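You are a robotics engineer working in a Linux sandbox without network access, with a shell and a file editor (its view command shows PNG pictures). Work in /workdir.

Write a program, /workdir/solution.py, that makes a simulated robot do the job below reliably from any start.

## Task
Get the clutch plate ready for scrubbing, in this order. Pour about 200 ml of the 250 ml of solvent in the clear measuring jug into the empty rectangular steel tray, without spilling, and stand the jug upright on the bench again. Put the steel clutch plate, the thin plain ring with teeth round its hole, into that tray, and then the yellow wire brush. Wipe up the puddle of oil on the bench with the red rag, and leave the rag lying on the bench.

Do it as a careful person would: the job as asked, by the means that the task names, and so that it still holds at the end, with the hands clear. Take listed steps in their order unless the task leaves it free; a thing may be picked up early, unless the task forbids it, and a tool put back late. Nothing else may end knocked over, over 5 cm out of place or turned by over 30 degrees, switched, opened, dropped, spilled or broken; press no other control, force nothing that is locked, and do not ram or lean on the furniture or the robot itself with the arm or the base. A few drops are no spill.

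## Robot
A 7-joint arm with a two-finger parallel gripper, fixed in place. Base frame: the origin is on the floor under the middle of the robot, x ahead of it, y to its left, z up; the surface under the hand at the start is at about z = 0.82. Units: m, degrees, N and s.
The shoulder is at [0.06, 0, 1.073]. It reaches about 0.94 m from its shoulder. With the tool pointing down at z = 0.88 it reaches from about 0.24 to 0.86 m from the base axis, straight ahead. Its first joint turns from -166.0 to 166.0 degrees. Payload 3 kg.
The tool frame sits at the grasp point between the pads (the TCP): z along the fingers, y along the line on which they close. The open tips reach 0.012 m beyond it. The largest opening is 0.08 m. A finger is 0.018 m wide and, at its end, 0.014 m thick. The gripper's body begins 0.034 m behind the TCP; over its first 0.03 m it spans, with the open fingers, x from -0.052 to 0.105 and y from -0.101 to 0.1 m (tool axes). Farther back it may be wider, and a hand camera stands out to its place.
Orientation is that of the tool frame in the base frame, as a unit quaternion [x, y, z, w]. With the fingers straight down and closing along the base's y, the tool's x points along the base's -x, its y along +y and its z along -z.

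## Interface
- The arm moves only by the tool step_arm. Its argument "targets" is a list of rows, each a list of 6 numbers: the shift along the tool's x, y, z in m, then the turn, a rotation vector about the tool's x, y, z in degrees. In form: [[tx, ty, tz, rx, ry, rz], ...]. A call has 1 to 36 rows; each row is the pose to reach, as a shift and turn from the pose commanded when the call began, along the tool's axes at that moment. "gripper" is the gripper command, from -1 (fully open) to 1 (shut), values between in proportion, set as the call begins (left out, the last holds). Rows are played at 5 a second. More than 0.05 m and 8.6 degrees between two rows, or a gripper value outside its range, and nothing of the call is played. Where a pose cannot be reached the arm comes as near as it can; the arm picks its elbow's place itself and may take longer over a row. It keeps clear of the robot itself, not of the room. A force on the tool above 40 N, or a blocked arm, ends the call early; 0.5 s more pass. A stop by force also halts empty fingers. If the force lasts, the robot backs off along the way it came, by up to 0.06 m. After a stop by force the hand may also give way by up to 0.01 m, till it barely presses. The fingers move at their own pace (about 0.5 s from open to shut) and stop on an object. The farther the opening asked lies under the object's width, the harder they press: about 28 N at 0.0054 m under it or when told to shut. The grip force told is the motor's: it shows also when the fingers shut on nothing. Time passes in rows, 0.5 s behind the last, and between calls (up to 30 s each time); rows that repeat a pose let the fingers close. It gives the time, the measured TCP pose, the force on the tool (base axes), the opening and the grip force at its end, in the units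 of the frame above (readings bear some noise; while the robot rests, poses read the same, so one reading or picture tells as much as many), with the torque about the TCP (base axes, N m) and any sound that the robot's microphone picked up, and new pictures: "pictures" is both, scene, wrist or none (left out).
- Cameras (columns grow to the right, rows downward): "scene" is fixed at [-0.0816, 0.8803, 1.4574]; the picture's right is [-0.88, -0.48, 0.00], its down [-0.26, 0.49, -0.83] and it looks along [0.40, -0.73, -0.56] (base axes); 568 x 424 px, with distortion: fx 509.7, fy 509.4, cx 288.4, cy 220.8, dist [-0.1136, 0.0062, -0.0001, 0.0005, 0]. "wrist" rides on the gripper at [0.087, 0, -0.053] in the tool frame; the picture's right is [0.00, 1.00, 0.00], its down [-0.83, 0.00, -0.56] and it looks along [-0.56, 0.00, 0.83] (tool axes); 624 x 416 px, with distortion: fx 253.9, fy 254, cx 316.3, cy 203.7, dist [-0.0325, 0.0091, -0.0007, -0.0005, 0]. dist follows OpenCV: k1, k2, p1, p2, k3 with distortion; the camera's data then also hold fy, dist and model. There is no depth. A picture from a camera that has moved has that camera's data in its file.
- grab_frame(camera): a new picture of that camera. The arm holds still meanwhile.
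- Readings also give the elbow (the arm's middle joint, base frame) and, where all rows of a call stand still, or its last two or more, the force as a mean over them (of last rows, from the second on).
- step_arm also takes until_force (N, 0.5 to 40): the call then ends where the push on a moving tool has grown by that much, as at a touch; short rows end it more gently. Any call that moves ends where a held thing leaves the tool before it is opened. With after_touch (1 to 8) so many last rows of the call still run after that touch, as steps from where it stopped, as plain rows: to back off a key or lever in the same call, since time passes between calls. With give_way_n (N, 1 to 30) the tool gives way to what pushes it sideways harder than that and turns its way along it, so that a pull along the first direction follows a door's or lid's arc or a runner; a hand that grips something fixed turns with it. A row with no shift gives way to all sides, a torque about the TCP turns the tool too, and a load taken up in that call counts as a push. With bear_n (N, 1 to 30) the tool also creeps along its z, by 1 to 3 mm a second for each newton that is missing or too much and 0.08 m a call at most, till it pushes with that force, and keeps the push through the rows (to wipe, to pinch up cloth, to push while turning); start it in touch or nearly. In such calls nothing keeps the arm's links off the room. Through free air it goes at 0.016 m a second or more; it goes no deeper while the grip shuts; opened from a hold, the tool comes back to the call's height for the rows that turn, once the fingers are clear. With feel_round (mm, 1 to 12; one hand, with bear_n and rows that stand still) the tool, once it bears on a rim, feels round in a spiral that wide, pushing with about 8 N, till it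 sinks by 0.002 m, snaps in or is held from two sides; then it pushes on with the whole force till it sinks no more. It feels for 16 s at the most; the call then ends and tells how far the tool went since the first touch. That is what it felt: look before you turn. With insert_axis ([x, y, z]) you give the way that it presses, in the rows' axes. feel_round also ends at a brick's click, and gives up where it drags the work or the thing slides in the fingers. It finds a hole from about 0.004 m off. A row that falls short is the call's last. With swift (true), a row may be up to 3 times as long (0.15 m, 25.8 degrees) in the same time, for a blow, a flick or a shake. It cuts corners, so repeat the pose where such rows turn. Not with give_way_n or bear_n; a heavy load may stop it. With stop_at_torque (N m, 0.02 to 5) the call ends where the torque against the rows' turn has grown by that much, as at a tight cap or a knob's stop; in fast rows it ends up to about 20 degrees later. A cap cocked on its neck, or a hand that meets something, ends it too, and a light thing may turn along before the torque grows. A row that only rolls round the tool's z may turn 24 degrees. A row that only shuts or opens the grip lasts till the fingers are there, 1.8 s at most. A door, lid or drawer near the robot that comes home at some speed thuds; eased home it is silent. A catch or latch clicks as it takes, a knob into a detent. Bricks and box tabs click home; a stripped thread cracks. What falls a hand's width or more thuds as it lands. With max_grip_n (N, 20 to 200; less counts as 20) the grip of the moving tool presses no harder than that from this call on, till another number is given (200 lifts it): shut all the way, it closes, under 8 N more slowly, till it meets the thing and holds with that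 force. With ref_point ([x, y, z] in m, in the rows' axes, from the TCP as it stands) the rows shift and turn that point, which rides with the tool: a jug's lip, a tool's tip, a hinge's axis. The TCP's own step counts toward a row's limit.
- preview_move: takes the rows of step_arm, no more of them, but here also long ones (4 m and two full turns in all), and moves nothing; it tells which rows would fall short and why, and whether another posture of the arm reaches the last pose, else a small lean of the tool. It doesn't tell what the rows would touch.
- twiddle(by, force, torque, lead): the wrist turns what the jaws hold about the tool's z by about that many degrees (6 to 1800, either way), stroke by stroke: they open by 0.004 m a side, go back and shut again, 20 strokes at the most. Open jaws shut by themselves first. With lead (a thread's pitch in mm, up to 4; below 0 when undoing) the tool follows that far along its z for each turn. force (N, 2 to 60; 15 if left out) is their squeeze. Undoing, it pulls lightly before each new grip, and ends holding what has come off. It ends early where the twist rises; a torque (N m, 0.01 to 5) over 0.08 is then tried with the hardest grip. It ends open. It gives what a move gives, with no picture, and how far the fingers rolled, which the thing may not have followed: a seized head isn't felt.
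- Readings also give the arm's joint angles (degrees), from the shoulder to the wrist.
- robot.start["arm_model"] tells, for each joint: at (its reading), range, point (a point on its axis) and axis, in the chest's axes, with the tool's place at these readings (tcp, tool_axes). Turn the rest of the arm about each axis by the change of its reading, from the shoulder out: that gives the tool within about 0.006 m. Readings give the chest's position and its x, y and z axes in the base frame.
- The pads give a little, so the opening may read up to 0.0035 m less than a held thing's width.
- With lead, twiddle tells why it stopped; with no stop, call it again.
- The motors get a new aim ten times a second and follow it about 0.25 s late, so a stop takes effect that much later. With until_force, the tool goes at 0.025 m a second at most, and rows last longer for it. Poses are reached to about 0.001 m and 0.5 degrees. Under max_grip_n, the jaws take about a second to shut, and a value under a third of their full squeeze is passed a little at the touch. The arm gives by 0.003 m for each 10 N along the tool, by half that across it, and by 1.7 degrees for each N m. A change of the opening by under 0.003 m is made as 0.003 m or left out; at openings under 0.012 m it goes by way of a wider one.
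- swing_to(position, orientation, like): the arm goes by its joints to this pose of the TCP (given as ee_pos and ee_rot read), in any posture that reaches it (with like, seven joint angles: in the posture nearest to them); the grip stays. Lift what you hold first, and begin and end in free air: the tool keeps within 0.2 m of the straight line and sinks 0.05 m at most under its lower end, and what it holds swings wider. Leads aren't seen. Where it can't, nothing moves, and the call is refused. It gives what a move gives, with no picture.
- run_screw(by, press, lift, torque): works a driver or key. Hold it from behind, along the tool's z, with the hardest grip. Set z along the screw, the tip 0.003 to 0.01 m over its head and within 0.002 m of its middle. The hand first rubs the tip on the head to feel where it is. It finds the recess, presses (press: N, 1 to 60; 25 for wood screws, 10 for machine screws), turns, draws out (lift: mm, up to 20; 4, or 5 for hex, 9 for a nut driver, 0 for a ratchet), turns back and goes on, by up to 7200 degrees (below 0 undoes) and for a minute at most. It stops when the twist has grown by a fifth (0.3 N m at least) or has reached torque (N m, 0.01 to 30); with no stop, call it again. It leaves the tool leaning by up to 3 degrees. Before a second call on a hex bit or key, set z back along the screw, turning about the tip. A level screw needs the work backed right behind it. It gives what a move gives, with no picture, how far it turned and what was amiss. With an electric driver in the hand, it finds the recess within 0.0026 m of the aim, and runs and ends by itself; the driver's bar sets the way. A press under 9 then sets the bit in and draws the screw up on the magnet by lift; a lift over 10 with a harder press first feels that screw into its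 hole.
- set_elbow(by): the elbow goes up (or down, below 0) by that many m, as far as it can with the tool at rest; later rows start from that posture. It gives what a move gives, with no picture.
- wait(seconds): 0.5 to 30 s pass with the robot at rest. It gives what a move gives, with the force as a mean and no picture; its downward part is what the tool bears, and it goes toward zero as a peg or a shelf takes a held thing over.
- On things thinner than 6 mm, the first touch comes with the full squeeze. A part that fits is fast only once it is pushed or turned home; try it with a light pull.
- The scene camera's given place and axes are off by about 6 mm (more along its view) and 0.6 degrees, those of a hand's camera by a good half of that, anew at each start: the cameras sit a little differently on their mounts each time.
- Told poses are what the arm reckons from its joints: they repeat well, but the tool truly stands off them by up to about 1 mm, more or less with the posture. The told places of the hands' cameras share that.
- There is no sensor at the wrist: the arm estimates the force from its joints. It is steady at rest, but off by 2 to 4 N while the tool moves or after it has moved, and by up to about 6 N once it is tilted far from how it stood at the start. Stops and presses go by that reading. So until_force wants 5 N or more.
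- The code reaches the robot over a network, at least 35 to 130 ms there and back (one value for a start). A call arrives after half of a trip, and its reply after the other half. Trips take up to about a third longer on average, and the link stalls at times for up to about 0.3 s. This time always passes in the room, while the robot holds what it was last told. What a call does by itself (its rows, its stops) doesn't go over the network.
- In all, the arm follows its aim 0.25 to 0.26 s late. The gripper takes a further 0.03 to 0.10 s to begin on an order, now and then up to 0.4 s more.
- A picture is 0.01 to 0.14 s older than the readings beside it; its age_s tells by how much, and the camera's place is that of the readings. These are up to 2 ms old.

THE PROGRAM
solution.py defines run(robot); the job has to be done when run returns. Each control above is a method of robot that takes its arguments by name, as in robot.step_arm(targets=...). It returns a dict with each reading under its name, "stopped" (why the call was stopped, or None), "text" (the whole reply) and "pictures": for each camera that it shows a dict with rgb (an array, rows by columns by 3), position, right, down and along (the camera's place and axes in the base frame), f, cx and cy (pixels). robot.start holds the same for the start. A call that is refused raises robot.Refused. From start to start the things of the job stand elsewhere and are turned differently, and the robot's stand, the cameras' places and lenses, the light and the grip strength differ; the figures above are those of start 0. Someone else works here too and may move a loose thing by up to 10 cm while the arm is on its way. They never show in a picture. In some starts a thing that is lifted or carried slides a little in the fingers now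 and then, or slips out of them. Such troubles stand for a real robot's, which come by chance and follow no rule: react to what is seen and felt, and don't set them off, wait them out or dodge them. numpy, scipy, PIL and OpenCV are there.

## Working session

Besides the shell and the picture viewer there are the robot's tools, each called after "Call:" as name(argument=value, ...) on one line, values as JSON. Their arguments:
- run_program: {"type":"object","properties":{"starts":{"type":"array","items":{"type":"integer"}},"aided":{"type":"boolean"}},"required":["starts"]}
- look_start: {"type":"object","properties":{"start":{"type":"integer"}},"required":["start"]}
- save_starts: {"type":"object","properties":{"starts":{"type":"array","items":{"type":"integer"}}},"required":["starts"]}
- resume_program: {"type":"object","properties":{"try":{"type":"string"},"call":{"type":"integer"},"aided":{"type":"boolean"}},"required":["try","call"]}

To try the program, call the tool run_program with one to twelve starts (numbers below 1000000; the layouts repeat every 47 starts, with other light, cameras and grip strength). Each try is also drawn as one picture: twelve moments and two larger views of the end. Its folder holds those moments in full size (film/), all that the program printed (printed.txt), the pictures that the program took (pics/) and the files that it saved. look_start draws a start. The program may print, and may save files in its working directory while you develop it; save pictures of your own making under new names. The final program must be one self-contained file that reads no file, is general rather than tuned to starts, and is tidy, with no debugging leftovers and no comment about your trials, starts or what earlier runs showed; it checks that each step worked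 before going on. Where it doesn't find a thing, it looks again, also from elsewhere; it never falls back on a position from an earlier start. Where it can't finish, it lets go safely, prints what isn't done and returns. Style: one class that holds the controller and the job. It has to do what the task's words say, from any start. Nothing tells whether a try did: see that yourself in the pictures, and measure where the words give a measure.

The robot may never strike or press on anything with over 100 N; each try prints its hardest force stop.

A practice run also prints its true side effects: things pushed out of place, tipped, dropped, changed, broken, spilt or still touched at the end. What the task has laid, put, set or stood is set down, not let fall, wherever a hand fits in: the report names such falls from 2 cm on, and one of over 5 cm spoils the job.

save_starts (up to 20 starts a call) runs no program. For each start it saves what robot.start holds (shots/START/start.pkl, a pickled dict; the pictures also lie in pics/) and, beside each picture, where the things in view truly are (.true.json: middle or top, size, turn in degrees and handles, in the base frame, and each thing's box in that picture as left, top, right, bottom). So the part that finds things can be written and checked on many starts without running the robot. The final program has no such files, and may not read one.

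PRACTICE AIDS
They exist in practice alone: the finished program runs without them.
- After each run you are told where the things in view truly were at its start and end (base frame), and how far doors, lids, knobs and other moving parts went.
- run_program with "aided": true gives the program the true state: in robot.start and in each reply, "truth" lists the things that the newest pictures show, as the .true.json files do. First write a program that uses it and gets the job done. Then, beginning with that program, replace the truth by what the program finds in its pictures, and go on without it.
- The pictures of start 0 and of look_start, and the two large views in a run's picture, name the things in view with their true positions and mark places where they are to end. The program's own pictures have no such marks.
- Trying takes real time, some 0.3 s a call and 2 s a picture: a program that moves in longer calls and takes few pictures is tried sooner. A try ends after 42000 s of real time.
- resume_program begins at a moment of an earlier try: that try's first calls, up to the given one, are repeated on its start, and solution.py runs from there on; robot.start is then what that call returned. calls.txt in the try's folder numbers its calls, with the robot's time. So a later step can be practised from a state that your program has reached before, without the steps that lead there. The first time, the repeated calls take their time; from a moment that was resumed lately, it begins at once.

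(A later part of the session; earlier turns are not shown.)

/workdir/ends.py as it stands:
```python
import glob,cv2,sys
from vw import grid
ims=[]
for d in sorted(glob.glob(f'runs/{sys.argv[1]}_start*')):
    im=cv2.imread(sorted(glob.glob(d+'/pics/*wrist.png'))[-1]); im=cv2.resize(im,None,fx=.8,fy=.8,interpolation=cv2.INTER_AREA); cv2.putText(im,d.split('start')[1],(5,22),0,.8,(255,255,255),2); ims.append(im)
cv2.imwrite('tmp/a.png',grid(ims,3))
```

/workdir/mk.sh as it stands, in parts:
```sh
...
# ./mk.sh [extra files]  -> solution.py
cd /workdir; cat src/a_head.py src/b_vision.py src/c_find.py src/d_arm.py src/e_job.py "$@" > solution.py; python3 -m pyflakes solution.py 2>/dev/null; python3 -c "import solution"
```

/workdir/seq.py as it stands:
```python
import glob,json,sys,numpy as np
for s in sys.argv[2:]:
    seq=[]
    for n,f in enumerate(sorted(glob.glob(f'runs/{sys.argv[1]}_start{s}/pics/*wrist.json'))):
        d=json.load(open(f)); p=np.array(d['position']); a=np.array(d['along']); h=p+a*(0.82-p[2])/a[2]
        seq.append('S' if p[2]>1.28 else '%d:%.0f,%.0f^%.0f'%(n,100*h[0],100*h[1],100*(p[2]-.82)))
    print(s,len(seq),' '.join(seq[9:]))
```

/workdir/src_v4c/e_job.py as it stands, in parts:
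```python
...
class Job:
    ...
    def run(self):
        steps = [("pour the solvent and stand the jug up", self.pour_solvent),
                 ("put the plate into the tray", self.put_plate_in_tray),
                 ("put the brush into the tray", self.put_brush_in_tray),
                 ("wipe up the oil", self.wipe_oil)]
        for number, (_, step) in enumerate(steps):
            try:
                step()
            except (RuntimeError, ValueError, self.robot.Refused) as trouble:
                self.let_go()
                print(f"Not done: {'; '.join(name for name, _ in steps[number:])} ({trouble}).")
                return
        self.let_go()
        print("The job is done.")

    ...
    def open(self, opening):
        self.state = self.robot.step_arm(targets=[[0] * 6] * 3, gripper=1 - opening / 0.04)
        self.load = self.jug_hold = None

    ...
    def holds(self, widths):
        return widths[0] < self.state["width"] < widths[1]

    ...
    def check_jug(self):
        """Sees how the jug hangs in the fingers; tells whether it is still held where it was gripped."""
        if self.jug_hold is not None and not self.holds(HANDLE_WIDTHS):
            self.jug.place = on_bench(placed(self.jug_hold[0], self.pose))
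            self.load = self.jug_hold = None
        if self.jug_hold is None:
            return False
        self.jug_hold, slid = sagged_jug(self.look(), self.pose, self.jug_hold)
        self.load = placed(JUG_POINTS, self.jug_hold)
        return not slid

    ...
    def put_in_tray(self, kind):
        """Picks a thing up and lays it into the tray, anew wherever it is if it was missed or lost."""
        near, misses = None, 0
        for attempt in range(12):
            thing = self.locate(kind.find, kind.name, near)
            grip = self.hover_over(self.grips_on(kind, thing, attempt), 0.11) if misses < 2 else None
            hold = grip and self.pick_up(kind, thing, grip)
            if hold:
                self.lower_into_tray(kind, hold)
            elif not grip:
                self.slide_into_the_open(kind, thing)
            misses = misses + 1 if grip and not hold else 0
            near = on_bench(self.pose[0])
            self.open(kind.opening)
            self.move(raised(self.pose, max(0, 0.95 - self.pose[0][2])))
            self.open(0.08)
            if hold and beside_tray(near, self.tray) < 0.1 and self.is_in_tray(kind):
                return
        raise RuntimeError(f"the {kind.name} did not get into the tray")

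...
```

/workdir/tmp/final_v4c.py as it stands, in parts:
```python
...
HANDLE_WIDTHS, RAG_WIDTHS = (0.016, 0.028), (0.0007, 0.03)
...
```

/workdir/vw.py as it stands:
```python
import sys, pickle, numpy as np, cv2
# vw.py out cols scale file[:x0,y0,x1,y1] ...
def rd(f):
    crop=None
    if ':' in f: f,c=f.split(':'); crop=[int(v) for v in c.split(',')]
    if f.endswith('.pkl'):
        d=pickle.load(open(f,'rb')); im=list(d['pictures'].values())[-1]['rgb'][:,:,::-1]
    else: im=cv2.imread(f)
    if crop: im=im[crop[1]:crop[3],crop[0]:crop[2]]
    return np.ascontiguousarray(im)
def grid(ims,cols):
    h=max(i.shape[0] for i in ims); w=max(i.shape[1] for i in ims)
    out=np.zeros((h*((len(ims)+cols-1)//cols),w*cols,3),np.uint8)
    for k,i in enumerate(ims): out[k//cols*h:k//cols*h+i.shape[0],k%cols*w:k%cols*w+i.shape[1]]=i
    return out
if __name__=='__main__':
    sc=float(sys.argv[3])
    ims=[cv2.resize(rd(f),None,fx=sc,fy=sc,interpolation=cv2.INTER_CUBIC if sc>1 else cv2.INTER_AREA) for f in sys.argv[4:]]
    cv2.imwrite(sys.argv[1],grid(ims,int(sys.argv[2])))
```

```bash
cd /workdir && python3 - <<'E'
def sub(f,a,b):
    s=open(f).read(); assert s.count(a)==1,(f,a,s.count(a)); open(f,'w').write(s.replace(a,b))
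J='src/e_job.py'
sub(J,'''        if self.jug_hold is not None and not self.holds(HANDLE_WIDTHS):
''','''        if self.jug_hold is not None and not self.holds(HANDLE_WIDTHS):
            print("The jug slipped out of the fingers; it may have splashed.")
''')
sub(J,'''            misses = misses + 1 if grip and not hold else 0
''','''            if grip and not self.holds(kind.widths):
                print(f"The {kind.name} {'slipped out of the fingers on its way' if hold else 'was not picked up'}.")
            misses = misses + 1 if grip and not hold else 0
''')
sub(J,'print("The job is done.")','print("All steps are done.")')
E
./mk.sh && awk 'length>120' solution.py; diff tmp/final_v4c.py solution.py; cp -r src src_v4d; cp solution.py tmp/final_v4d.py
```

```text
711c711
<         print("The job is done.")
---
>         print("All steps are done.")
986a987
>             print("The jug slipped out of the fingers; it may have splashed.")
1090a1092,1093
>             if grip and not self.holds(kind.widths):
>                 print(f"The {kind.name} {'slipped out of the fingers on its way' if hold else 'was not picked up'}.")
```

Call:
run_program(starts=[1037,1038,1039,1040,1041,1042,1043,1044,1045,1046,1047,1048])

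```text
start 1037: the program ran to its end; ended at 387 s after 281 calls; force stops 0; side effects: none; picture: runs/038_start1037/film.png
truly, at the start (base frame, m): measuring jug middle [0.159, 0.374, 0.892], turned -4.0 degrees; wash tray middle [0.587, 0.29, 0.847], turned 135.0 degrees; workbench top top [0.593, 0.338, 0.82], turned -45.0 degrees; steel clutch plate middle [0.737, -0.115, 0.821], turned 2.0 degrees; yellow wire brush middle [0.376, 0.141, 0.826], turned 59.0 degrees; red rag middle [0.806, 0.142, 0.823], its own corners [[0.833, -0.021, 0.821], [0.962, 0.157, 0.821], [0.778, 0.302, 0.821], [0.642, 0.122, 0.821]], 99% lying open; friction disc middle [0.38, 0.508, 0.828], turned 71.0 degrees; friction disc middle [0.378, 0.51, 0.825], turned 58.0 degrees; friction disc middle [0.377, 0.511, 0.822], turned 45.0 degrees; clutch basket middle [0.483, 0.631, 0.84], turned 45.0 degrees
truly, at the end (base frame, m): measuring jug middle [0.156, 0.378, 0.892], turned -12.0 degrees; wash tray middle [0.587, 0.29, 0.847], turned 135.0 degrees; workbench top top [0.593, 0.338, 0.82], turned -45.0 degrees; yellow wire brush middle [0.589, 0.286, 0.831], turned 135.0 degrees; red rag middle [0.762, 0.077, 0.829], its own corners [[0.685, -0.026, 0.828], [0.846, 0.114, 0.821], [0.688, 0.126, 0.821], [0.691, 0.064, 0.821]], 40% lying open; clutch hub middle [0.67, 0.416, 0.837], turned 45.0 degrees; oil dish middle [0.812, 0.359, 0.838], turned 45.0 degrees
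The jug stands again, with about 52 ml left in it.
The plate was not picked up.
The plate slipped out of the fingers on its way.
The plate slipped out of the fingers on its way.
All steps are done.

start 1038: the program ran to its end; ended at 352 s after 245 calls; force stops 0; side effects: none; picture: runs/038_start1038/film.png
truly, at the start (base frame, m): measuring jug middle [0.078, 0.507, 0.892], turned 145.0 degrees; wash tray middle [0.516, 0.431, 0.847], turned 135.0 degrees; workbench top top [0.522, 0.479, 0.82], turned -45.0 degrees; steel clutch plate middle [0.629, 0.043, 0.821], turned -178.0 degrees; yellow wire brush middle [0.29, 0.332, 0.826], turned 132.0 degrees; red rag middle [0.735, 0.283, 0.823], its own corners [[0.762, 0.12, 0.821], [0.892, 0.298, 0.821], [0.707, 0.444, 0.821], [0.571, 0.264, 0.821]], 99% lying open; friction disc middle [0.309, 0.65, 0.828], turned 71.0 degrees; friction disc middle [0.308, 0.651, 0.825], turned 58.0 degrees; friction disc middle [0.306, 0.653, 0.822], turned 45.0 degrees
truly, at the end (base frame, m): measuring jug middle [0.101, 0.501, 0.892], turned -3.0 degrees; wash tray middle [0.516, 0.431, 0.847], turned 135.0 degrees; workbench top top [0.522, 0.479, 0.82], turned -45.0 degrees; yellow wire brush middle [0.514, 0.43, 0.83], turned 136.0 degrees; red rag middle [0.693, 0.248, 0.828], its own corners [[0.664, 0.155, 0.827], [0.803, 0.301, 0.821], [0.578, 0.307, 0.821], [0.592, 0.193, 0.821]], 53% lying open; clutch hub middle [0.6, 0.557, 0.837], turned 45.0 degrees; oil dish middle [0.741, 0.501, 0.838], turned 45.0 degrees
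truly, parts that move: degreaser spray trigger turns from 0 (shut) to 20 (open) degrees: -0 at the start, -0 to -0 on the way, -0 at the end; right workbench drawer slides from 0 (shut) to 545 (open) mm: 0 at the start, 0 to 0 on the way, 0 at the end
The jug stands again, with about 57 ml left in it.
All steps are done.

start 1039: the program ran to its end; ended at 330 s after 228 calls; force stops 0; side effects: none; picture: runs/038_start1039/film.png
truly, at the start (base frame, m): measuring jug middle [0.365, 0.367, 0.892], turned -8.0 degrees; wash tray middle [0.799, 0.29, 0.847], turned 135.0 degrees; workbench top top [0.805, 0.338, 0.82], turned -45.0 degrees; steel clutch plate middle [0.837, 0.018, 0.821], turned -61.0 degrees; yellow wire brush middle [0.572, 0.112, 0.826], turned -175.0 degrees; red rag middle [1.018, 0.142, 0.823], its own corners [[1.045, -0.022, 0.821], [1.175, 0.157, 0.821], [0.99, 0.302, 0.821], [0.854, 0.122, 0.821]], 99% lying open
truly, at the end (base frame, m): measuring jug middle [0.369, 0.355, 0.892], turned -39.0 degrees; wash tray middle [0.799, 0.29, 0.847], turned 135.0 degrees; workbench top top [0.805, 0.338, 0.82], turned -45.0 degrees; yellow wire brush middle [0.8, 0.291, 0.83], turned -44.0 degrees; red rag middle [0.85, -0.015, 0.829], its own corners [[0.696, -0.008, 0.823], [0.904, -0.063, 0.821], [0.957, 0.023, 0.821], [0.833, 0.011, 0.821]], 32% lying open; clutch hub middle [0.883, 0.416, 0.837], turned 45.0 degrees
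The jug stands again, with about 54 ml left in it.
All steps are done.

start 1040: the program ran to its end; ended at 312 s after 201 calls; force stops 0; side effects: none; picture: runs/038_start1040/film.png
truly, at the start (base frame, m): measuring jug middle [0.39, 0.198, 0.892], turned 145.0 degrees; wash tray middle [0.573, -0.167, 0.847], turned -3.0 degrees; workbench top top [0.658, -0.23, 0.82], turned -90.0 degrees; steel clutch plate middle [0.427, -0.487, 0.821], turned 36.0 degrees; yellow wire brush middle [0.293, -0.199, 0.826], turned -94.0 degrees; red rag middle [0.67, -0.52, 0.823], its own corners [[0.574, -0.654, 0.821], [0.791, -0.62, 0.821], [0.764, -0.386, 0.821], [0.54, -0.417, 0.821]], 99% lying open; friction disc middle [0.628, 0.041, 0.828], turned 26.0 degrees; friction disc middle [0.628, 0.043, 0.825], turned 13.0 degrees; friction disc middle [0.628, 0.045, 0.822], turned 0.0 degrees
truly, at the end (base frame, m): measuring jug middle [0.414, 0.178, 0.892], turned -68.0 degrees; wash tray middle [0.573, -0.167, 0.847], turned -3.0 degrees; workbench top top [0.658, -0.23, 0.82], turned -90.0 degrees; yellow wire brush middle [0.576, -0.166, 0.831], turned 177.0 degrees; red rag middle [0.683, -0.445, 0.829], its own corners [[0.632, -0.512, 0.821], [0.747, -0.365, 0.821], [0.647, -0.372, 0.821], [0.581, -0.497, 0.836]], 31% lying open; clutch hub middle [0.768, -0.23, 0.837], turned 0.0 degrees; oil dish middle [0.828, -0.37, 0.838], turned 0.0 degrees
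The jug stands again, with about 47 ml left in it.
All steps are done.

start 1041: the program ran to its end; ended at 300 s after 214 calls; force stops 0; side effects: none; picture: runs/038_start1041/film.png
truly, at the start (base frame, m): measuring jug middle [0.157, 0.427, 0.892], turned -155.0 degrees; wash tray middle [0.622, 0.325, 0.847], turned 135.0 degrees; workbench top top [0.628, 0.373, 0.82], turned -45.0 degrees; steel clutch plate middle [0.595, 0.012, 0.821], turned 124.0 degrees; yellow wire brush middle [0.386, 0.182, 0.826], turned -159.0 degrees; red rag middle [0.842, 0.177, 0.823], its own corners [[0.868, 0.014, 0.821], [0.998, 0.192, 0.821], [0.813, 0.338, 0.821], [0.677, 0.157, 0.821]], 99% lying open; friction disc middle [0.415, 0.544, 0.828], turned 71.0 degrees; friction disc middle [0.414, 0.545, 0.825], turned 58.0 degrees; friction disc middle [0.412, 0.547, 0.822], turned 45.0 degrees
truly, at the end (base frame, m): measuring jug middle [0.21, 0.426, 0.892], turned -18.0 degrees; wash tray middle [0.622, 0.325, 0.847], turned 135.0 degrees; workbench top top [0.628, 0.373, 0.82], turned -45.0 degrees; yellow wire brush middle [0.62, 0.326, 0.831], turned -45.0 degrees; red rag middle [0.788, 0.122, 0.83], its own corners [[0.782, 0.01, 0.821], [0.908, 0.189, 0.821], [0.684, 0.192, 0.821], [0.675, 0.082, 0.821]], 62% lying open; clutch hub middle [0.706, 0.451, 0.837], turned 45.0 degrees; oil dish middle [0.847, 0.394, 0.838], turned 45.0 degrees
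truly, parts that move: degreaser spray trigger turns from 0 (shut) to 20 (open) degrees: -0 at the start, -0 to -0 on the way, -0 at the end; right workbench drawer slides from 0 (shut) to 545 (open) mm: 0 at the start, 0 to 0 on the way, 0 at the end
The jug stands again, with about 58 ml left in it.
All steps are done.

start 1042: the program ran to its end; ended at 320 s after 214 calls; force stops 0; side effects: none; picture: runs/038_start1042/film.png
truly, at the start (base frame, m): measuring jug middle [0.232, 0.356, 0.892], turned 75.0 degrees; wash tray middle [0.622, 0.325, 0.847], turned 135.0 degrees; workbench top top [0.628, 0.373, 0.82], turned -45.0 degrees; steel clutch plate middle [0.598, -0.062, 0.821], turned 142.0 degrees; yellow wire brush middle [0.393, 0.146, 0.826], turned 149.0 degrees; red rag middle [0.842, 0.177, 0.823], its own corners [[0.868, 0.014, 0.821], [0.998, 0.192, 0.821], [0.813, 0.338, 0.821], [0.677, 0.157, 0.821]], 99% lying open
truly, at the end (base frame, m): measuring jug middle [0.25, 0.359, 0.892], turned -26.0 degrees; wash tray middle [0.622, 0.325, 0.847], turned 135.0 degrees; workbench top top [0.628, 0.373, 0.82], turned -45.0 degrees; yellow wire brush middle [0.625, 0.325, 0.831], turned 134.0 degrees; red rag middle [0.793, 0.128, 0.829], its own corners [[0.774, 0.021, 0.821], [0.887, 0.168, 0.821], [0.68, 0.163, 0.821], [0.706, 0.097, 0.821]], 45% lying open; clutch hub middle [0.706, 0.451, 0.837], turned 45.0 degrees; oil dish middle [0.847, 0.394, 0.838], turned 45.0 degrees
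The jug stands again, with about 57 ml left in it.
All steps are done.

start 1043: the program ran to its end; ended at 299 s after 202 calls; force stops 0; side effects: none; picture: runs/038_start1043/film.png
truly, at the start (base frame, m): measuring jug middle [0.21, 0.334, 0.892], turned -96.0 degrees; wash tray middle [0.622, 0.254, 0.847], turned 135.0 degrees; workbench top top [0.628, 0.303, 0.82], turned -45.0 degrees; steel clutch plate middle [0.785, -0.136, 0.821], turned 41.0 degrees; yellow wire brush middle [0.46, -0.004, 0.826], turned -41.0 degrees; red rag middle [0.842, 0.106, 0.823], its own corners [[0.868, -0.057, 0.821], [0.998, 0.121, 0.821], [0.813, 0.267, 0.821], [0.677, 0.087, 0.821]], 99% lying open; friction disc middle [0.415, 0.473, 0.828], turned 71.0 degrees; friction disc middle [0.414, 0.474, 0.825], turned 58.0 degrees; friction disc middle [0.412, 0.476, 0.822], turned 45.0 degrees
truly, at the end (base frame, m): measuring jug middle [0.239, 0.339, 0.892], turned -25.0 degrees; wash tray middle [0.622, 0.254, 0.847], turned 135.0 degrees; workbench top top [0.628, 0.303, 0.82], turned -45.0 degrees; yellow wire brush middle [0.62, 0.253, 0.83], turned 135.0 degrees; red rag middle [0.809, 0.049, 0.833], its own corners [[0.864, -0.018, 0.821], [0.886, 0.061, 0.821], [0.721, 0.144, 0.821], [0.696, 0.01, 0.821]], 46% lying open; clutch hub middle [0.706, 0.38, 0.837], turned 45.0 degrees; oil dish middle [0.847, 0.324, 0.838], turned 45.0 degrees
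The jug stands again, with about 55 ml left in it.
All steps are done.

start 1044: the program ran to its end; ended at 305 s after 211 calls; force stops 0; side effects: none; picture: runs/038_start1044/film.png
truly, at the start (base frame, m): measuring jug middle [0.232, 0.41, 0.892], turned 58.0 degrees; wash tray middle [0.622, 0.325, 0.847], turned 135.0 degrees; workbench top top [0.628, 0.373, 0.82], turned -45.0 degrees; steel clutch plate middle [0.781, -0.095, 0.821], turned 52.0 degrees; yellow wire brush middle [0.319, 0.251, 0.826], turned -82.0 degrees; red rag middle [0.841, 0.177, 0.823], its own corners [[0.868, 0.014, 0.821], [0.998, 0.192, 0.821], [0.813, 0.338, 0.821], [0.677, 0.158, 0.821]], 99% lying open; friction disc middle [0.415, 0.544, 0.828], turned 71.0 degrees; friction disc middle [0.414, 0.545, 0.825], turned 58.0 degrees; friction disc middle [0.412, 0.547, 0.822], turned 45.0 degrees; clutch basket middle [0.518, 0.667, 0.84], turned 45.0 degrees; left workbench drawer middle [0.321, 0.558, 0.678], slid to 0.0 (shut 0.0, open 0.545)
truly, at the end (base frame, m): measuring jug middle [0.212, 0.478, 0.892], turned -16.0 degrees; wash tray middle [0.622, 0.325, 0.847], turned 135.0 degrees; workbench top top [0.628, 0.373, 0.82], turned -45.0 degrees; yellow wire brush middle [0.62, 0.326, 0.831], turned -46.0 degrees; red rag middle [0.78, 0.137, 0.829], its own corners [[0.788, 0.044, 0.821], [0.77, 0.231, 0.821], [0.696, 0.159, 0.821], [0.697, 0.077, 0.821]], 37% lying open; clutch hub middle [0.706, 0.451, 0.837], turned 45.0 degrees; oil dish middle [0.847, 0.395, 0.838], turned 45.0 degrees
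truly, parts that move: left workbench drawer slides from 0 (shut) to 545 (open) mm: 0 at the start, 0 to 0 on the way, 0 at the end; right workbench drawer slides from 0 (shut) to 545 (open) mm: 0 at the start, 0 to 0 on the way, 0 at the end
The jug stands again, with about 54 ml left in it.
All steps are done.

start 1045: the program ran to its end; ended at 314 s after 206 calls; force stops 0; side effects: none; picture: runs/038_start1045/film.png
truly, at the start (base frame, m): measuring jug middle [0.352, 0.117, 0.892], turned 101.0 degrees; wash tray middle [0.62, -0.26, 0.847], turned 90.0 degrees; workbench top top [0.658, -0.23, 0.82], turned -90.0 degrees; steel clutch plate middle [0.375, -0.659, 0.821], turned 175.0 degrees; yellow wire brush middle [0.382, -0.132, 0.826], turned -75.0 degrees; red rag middle [0.67, -0.52, 0.823], its own corners [[0.574, -0.654, 0.821], [0.791, -0.62, 0.821], [0.764, -0.386, 0.821], [0.54, -0.417, 0.821]], 99% lying open
truly, at the end (base frame, m): measuring jug middle [0.417, 0.136, 0.892], turned -67.0 degrees; wash tray middle [0.62, -0.26, 0.847], turned 90.0 degrees; workbench top top [0.658, -0.23, 0.82], turned -90.0 degrees; yellow wire brush middle [0.622, -0.258, 0.83], turned -89.0 degrees; red rag middle [0.57, -0.539, 0.827], its own corners [[0.497, -0.614, 0.821], [0.627, -0.583, 0.821], [0.583, -0.419, 0.821], [0.515, -0.483, 0.821]], 32% lying open; clutch hub middle [0.768, -0.23, 0.837], turned 0.0 degrees; oil dish middle [0.828, -0.37, 0.838], turned 0.0 degrees
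The jug stands again, with about 59 ml left in it.
All steps are done.

start 1046: the program ran to its end; ended at 315 s after 208 calls; force stops 0; side effects: none; picture: runs/038_start1046/film.png
truly, at the start (base frame, m): measuring jug middle [0.12, 0.458, 0.892], turned -175.0 degrees; wash tray middle [0.587, 0.29, 0.847], turned 135.0 degrees; workbench top top [0.593, 0.338, 0.82], turned -45.0 degrees; steel clutch plate middle [0.605, -0.028, 0.821], turned 179.0 degrees; yellow wire brush middle [0.253, 0.212, 0.826], turned 166.0 degrees; red rag middle [0.806, 0.142, 0.823], its own corners [[0.833, -0.021, 0.821], [0.962, 0.157, 0.821], [0.778, 0.302, 0.821], [0.642, 0.122, 0.821]], 99% lying open; friction disc middle [0.38, 0.508, 0.828], turned 71.0 degrees; friction disc middle [0.378, 0.51, 0.825], turned 58.0 degrees; friction disc middle [0.377, 0.511, 0.822], turned 45.0 degrees; clutch hub middle [0.67, 0.416, 0.837], turned 45.0 degrees; clutch basket middle [0.483, 0.631, 0.84], turned 45.0 degrees
truly, at the end (base frame, m): measuring jug middle [0.156, 0.459, 0.892], turned -10.0 degrees; wash tray middle [0.587, 0.29, 0.847], turned 135.0 degrees; workbench top top [0.593, 0.338, 0.82], turned -45.0 degrees; yellow wire brush middle [0.587, 0.29, 0.831], turned 135.0 degrees; red rag middle [0.75, 0.079, 0.83], its own corners [[0.744, -0.043, 0.821], [0.742, 0.155, 0.821], [0.656, 0.154, 0.821], [0.65, 0.036, 0.821]], 46% lying open; clutch hub middle [0.67, 0.416, 0.837], turned 45.0 degrees; oil dish middle [0.812, 0.359, 0.838], turned 45.0 degrees
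truly, parts that move: degreaser spray trigger turns from 0 (shut) to 20 (open) degrees: -0 at the start, -0 to -0 on the way, -0 at the end
The jug stands again, with about 58 ml left in it.
All steps are done.

start 1047: the program ran to its end; ended at 450 s after 306 calls; force stops 0; side effects: none; picture: runs/038_start1047/film.png
truly, at the start (base frame, m): measuring jug middle [0.131, 0.453, 0.892], turned -142.0 degrees; wash tray middle [0.587, 0.29, 0.847], turned 135.0 degrees; workbench top top [0.593, 0.338, 0.82], turned -45.0 degrees; steel clutch plate middle [0.563, -0.048, 0.821], turned 157.0 degrees; yellow wire brush middle [0.254, 0.314, 0.826], turned 176.0 degrees; red rag middle [0.806, 0.142, 0.823], its own corners [[0.833, -0.021, 0.821], [0.962, 0.157, 0.821], [0.778, 0.302, 0.821], [0.642, 0.122, 0.821]], 99% lying open
truly, at the end (base frame, m): measuring jug middle [0.138, 0.544, 0.892], turned -6.0 degrees; wash tray middle [0.587, 0.29, 0.847], turned 135.0 degrees; workbench top top [0.593, 0.338, 0.82], turned -45.0 degrees; yellow wire brush middle [0.587, 0.29, 0.831], turned 136.0 degrees; red rag middle [0.749, 0.076, 0.83], its own corners [[0.761, -0.038, 0.821], [0.8, 0.158, 0.821], [0.656, 0.141, 0.821], [0.656, 0.017, 0.821]], 42% lying open; clutch hub middle [0.67, 0.416, 0.837], turned 45.0 degrees; oil dish middle [0.812, 0.359, 0.838], turned 45.0 degrees
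truly, parts that move: degreaser spray trigger turns from 0 (shut) to 20 (open) degrees: -0 at the start, -0 to -0 on the way, -0 at the end
The jug stands again, with about 62 ml left in it.
All steps are done.

start 1048: the program ran to its end; ended at 305 s after 208 calls; force stops 0; side effects: none; picture: runs/038_start1048/film.png
truly, at the start (base frame, m): measuring jug middle [0.182, 0.412, 0.892], turned -137.0 degrees; wash tray middle [0.587, 0.29, 0.847], turned 135.0 degrees; workbench top top [0.593, 0.338, 0.82], turned -45.0 degrees; steel clutch plate middle [0.585, -0.051, 0.821], turned -42.0 degrees; yellow wire brush middle [0.302, 0.186, 0.826], turned -157.0 degrees; red rag middle [0.806, 0.142, 0.823], its own corners [[0.833, -0.021, 0.821], [0.962, 0.157, 0.821], [0.778, 0.302, 0.821], [0.642, 0.122, 0.821]], 99% lying open
truly, at the end (base frame, m): measuring jug middle [0.235, 0.434, 0.892], turned -21.0 degrees; wash tray middle [0.587, 0.29, 0.847], turned 135.0 degrees; workbench top top [0.593, 0.338, 0.82], turned -45.0 degrees; yellow wire brush middle [0.585, 0.291, 0.831], turned -45.0 degrees; red rag middle [0.769, 0.077, 0.828], its own corners [[0.736, -0.03, 0.821], [0.885, 0.094, 0.821], [0.684, 0.153, 0.821], [0.656, 0.033, 0.821]], 53% lying open; clutch hub middle [0.67, 0.416, 0.837], turned 45.0 degrees; oil dish middle [0.812, 0.359, 0.838], turned 45.0 degrees
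The jug stands again, with about 50 ml left in it.
All steps are done.
```

```bash
cd /workdir; cmp solution.py tmp/final_v4d.py && cmp solution.py runs/038_start1048/solution.py && echo same; python3 ends.py 038; python3 seq.py 038 1038 1047; python3 seq.py 038 1037 1039 1040 1041 1042 1043 1044 1045 1046 1048 | cut -d' ' -f1,2 | tr '\n' ';'
```

```text
same
1038 44 S S S S S 14:51,43^29 15:6,52^29 16:4,53^23 17:2,55^19 18:5,52^27 19:63,35^34 20:64,33^35 21:68,30^35 22:69,30^35 23:70,29^34 24:62,35^34 25:5,50^25 26:8,50^27 27:12,50^22 28:52,43^29 29:63,4^29 30:68,4^18 31:52,43^29 32:29,33^29 33:27,36^18 34:52,43^29 S S S S S 40:46,27^29 41:73,28^29 42:73,23^29 43:46,27^23
1047 59 9:59,29^29 10:15,47^27 11:12,44^22 12:10,43^17 13:14,46^25 14:72,13^35 15:74,10^36 16:78,5^35 17:79,4^34 18:72,12^37 19:12,44^22 20:15,48^39 21:10,47^36 22:19,46^36 23:59,29^29 24:14,47^27 25:12,44^22 26:14,48^39 27:10,47^36 28:18,46^36 29:59,29^29 30:15,47^27 31:12,44^22 32:9,42^17 33:14,46^25 34:73,12^35 35:74,9^36 36:78,5^35 37:80,2^34 38:80,2^34 39:72,12^35 40:16,54^21 41:11,55^27 42:15,54^22 43:59,29^29 44:57,-5^29 45:56,0^18 46:59,29^29 47:26,32^29 48:22,32^18 49:59,29^29 S S S S S 55:54,13^29 56:81,14^26 57:78,6^29 58:54,14^23
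1037 48;1039 40;1040 39;1041 39;1042 39;1043 39;1044 39;1045 39;1046 39;1048 39;
```

View /workdir/tmp/a.png

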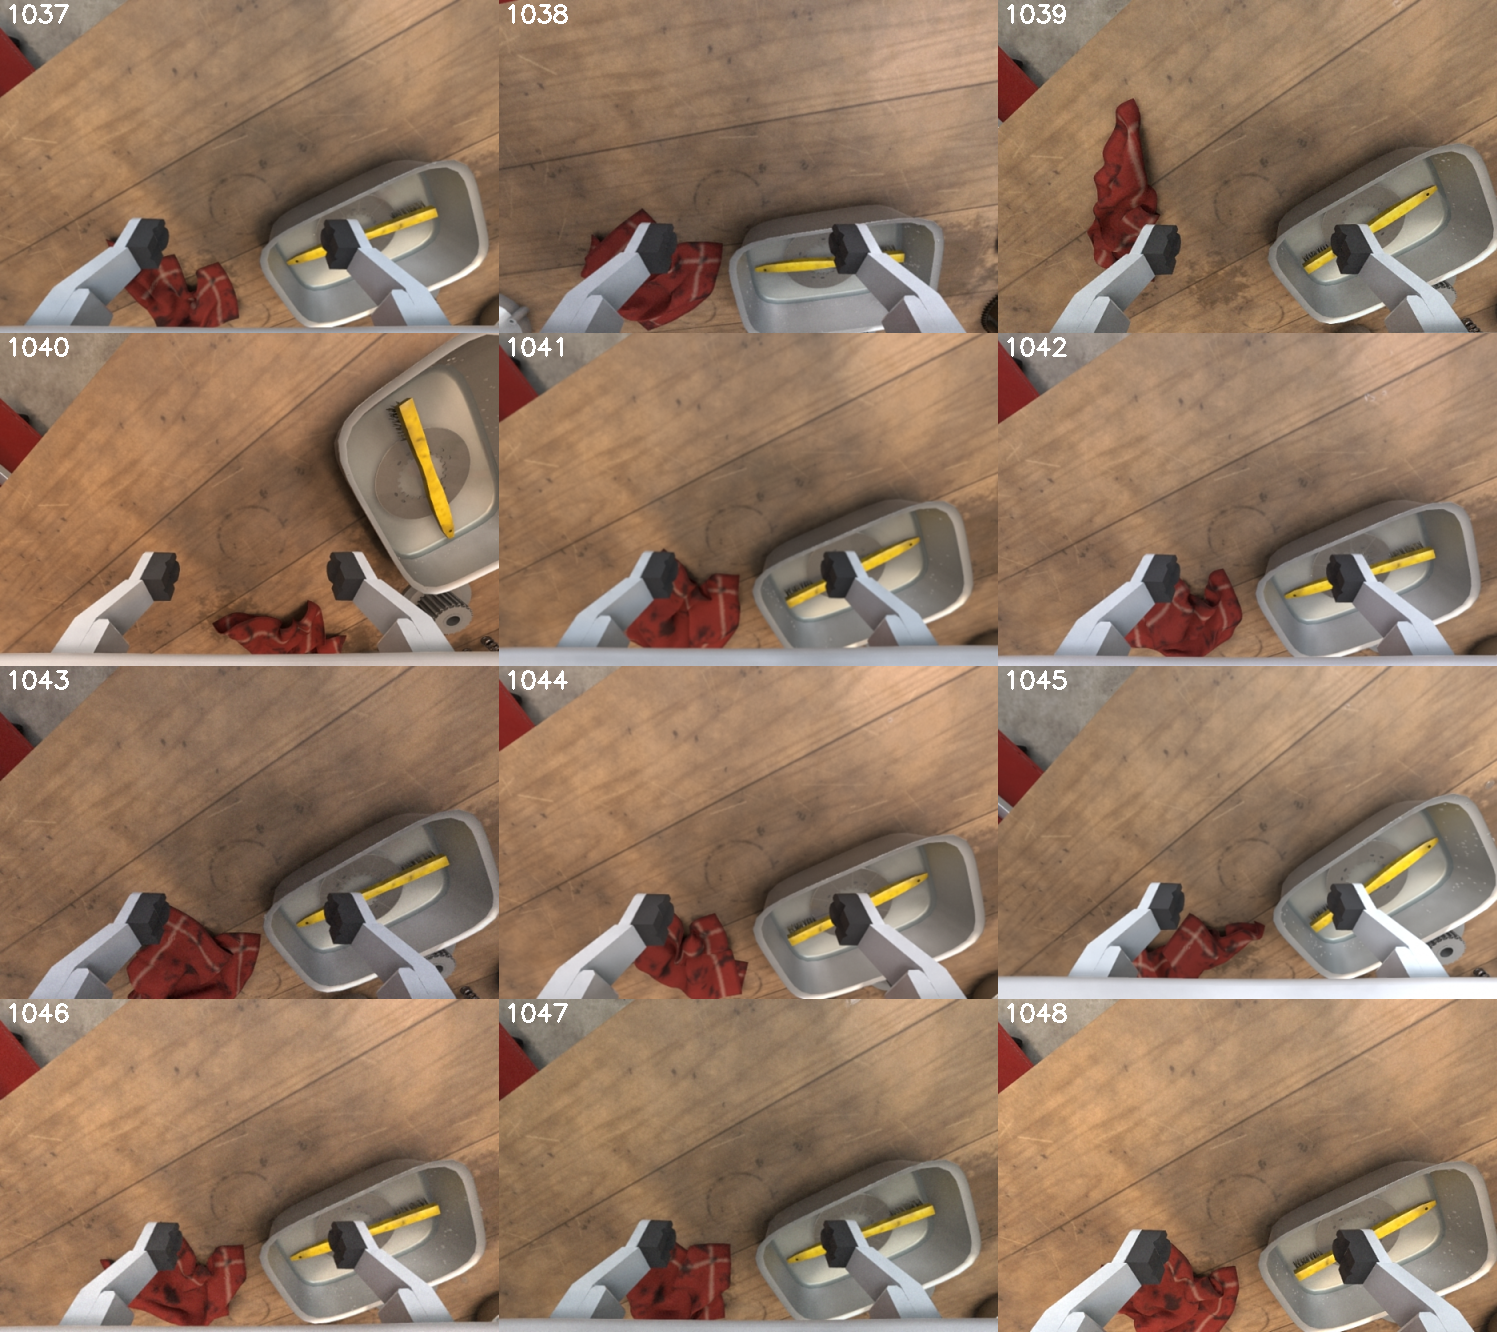

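```bash
cd /workdir && python3 - <<'E'
import glob,cv2
from vw import grid
ims=[]
for s,ks in ((1039,(-5,-4,-1)),(1040,(23,)),(1047,(14,16,17,18,19,24,25,31))):
    fs=sorted(glob.glob(f'runs/038_start{s}/pics/*wrist.png'))
    for k in ks:
        im=cv2.resize(cv2.imread(fs[k]),None,fx=.6,fy=.6,interpolation=cv2.INTER_AREA); cv2.putText(im,f'{s}/{k}',(5,22),0,.7,(255,255,255),2); ims.append(im)
cv2.imwrite('tmp/a.png',grid(ims,4))
E
sed -n '56,112p' runs/038_start1047/calls.txt | awk '{printf "%s:%s:%s ", $1,$2,substr($4,1,4)}'
```

```text
56:73.3:prev 57:80.8:step 58:87.4:step 59:87.5:grab 60:90.0:step 61:90.1:grab 62:96.8:step 63:97.0:grab 64:100.3:step 65:100.4:grab 66:103.9:step 67:104.0:grab 68:104.2:prev 69:109.6:step 70:116.1:step 71:116.2:grab 72:117.7:step 73:119.9:step 74:120.9:step 75:122.8:step 76:124.4:step 77:126.2:step 78:127.6:step 79:129.1:step 80:129.2:prev 81:130.4:step 82:132.4:swin 83:132.6:prev 84:133.8:step 85:133.9:grab 86:134.1:prev 87:135.3:step 88:138.4:swin 89:138.5:prev 90:139.7:step 91:139.9:grab 92:140.1:prev 93:141.3:step 94:146.2:swin 95:146.3:prev 96:147.6:step 97:147.7:grab 98:149.1:prev 99:150.3:step 100:153.1:swin 101:153.2:prev 102:154.6:step 103:154.7:grab 104:156.3:step 105:156.4:prev 106:157.9:step 107:160.3:swin 108:160.5:prev 109:161.9:step 110:162.0:grab 111:163.5:step 112:163.6:grab 
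```

View /workdir/tmp/a.png

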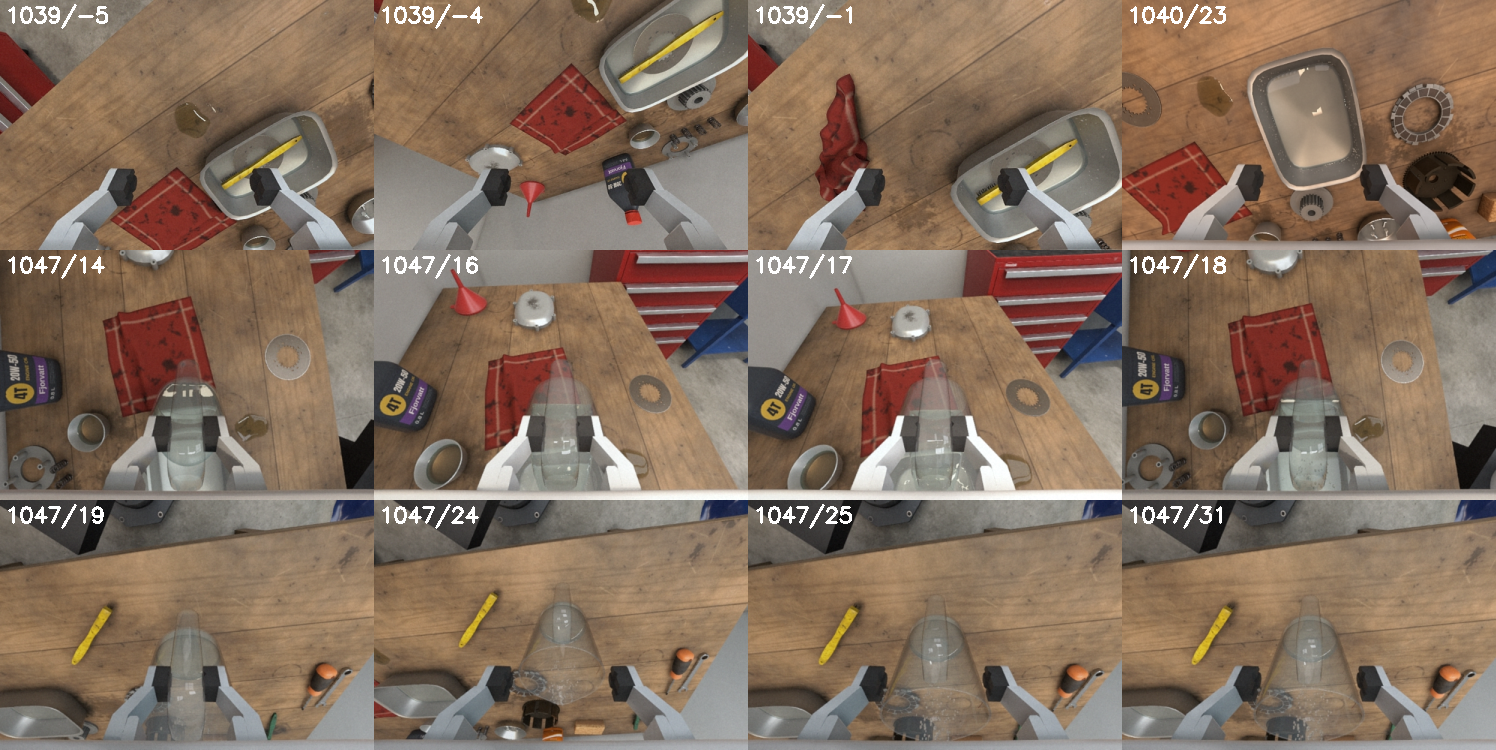

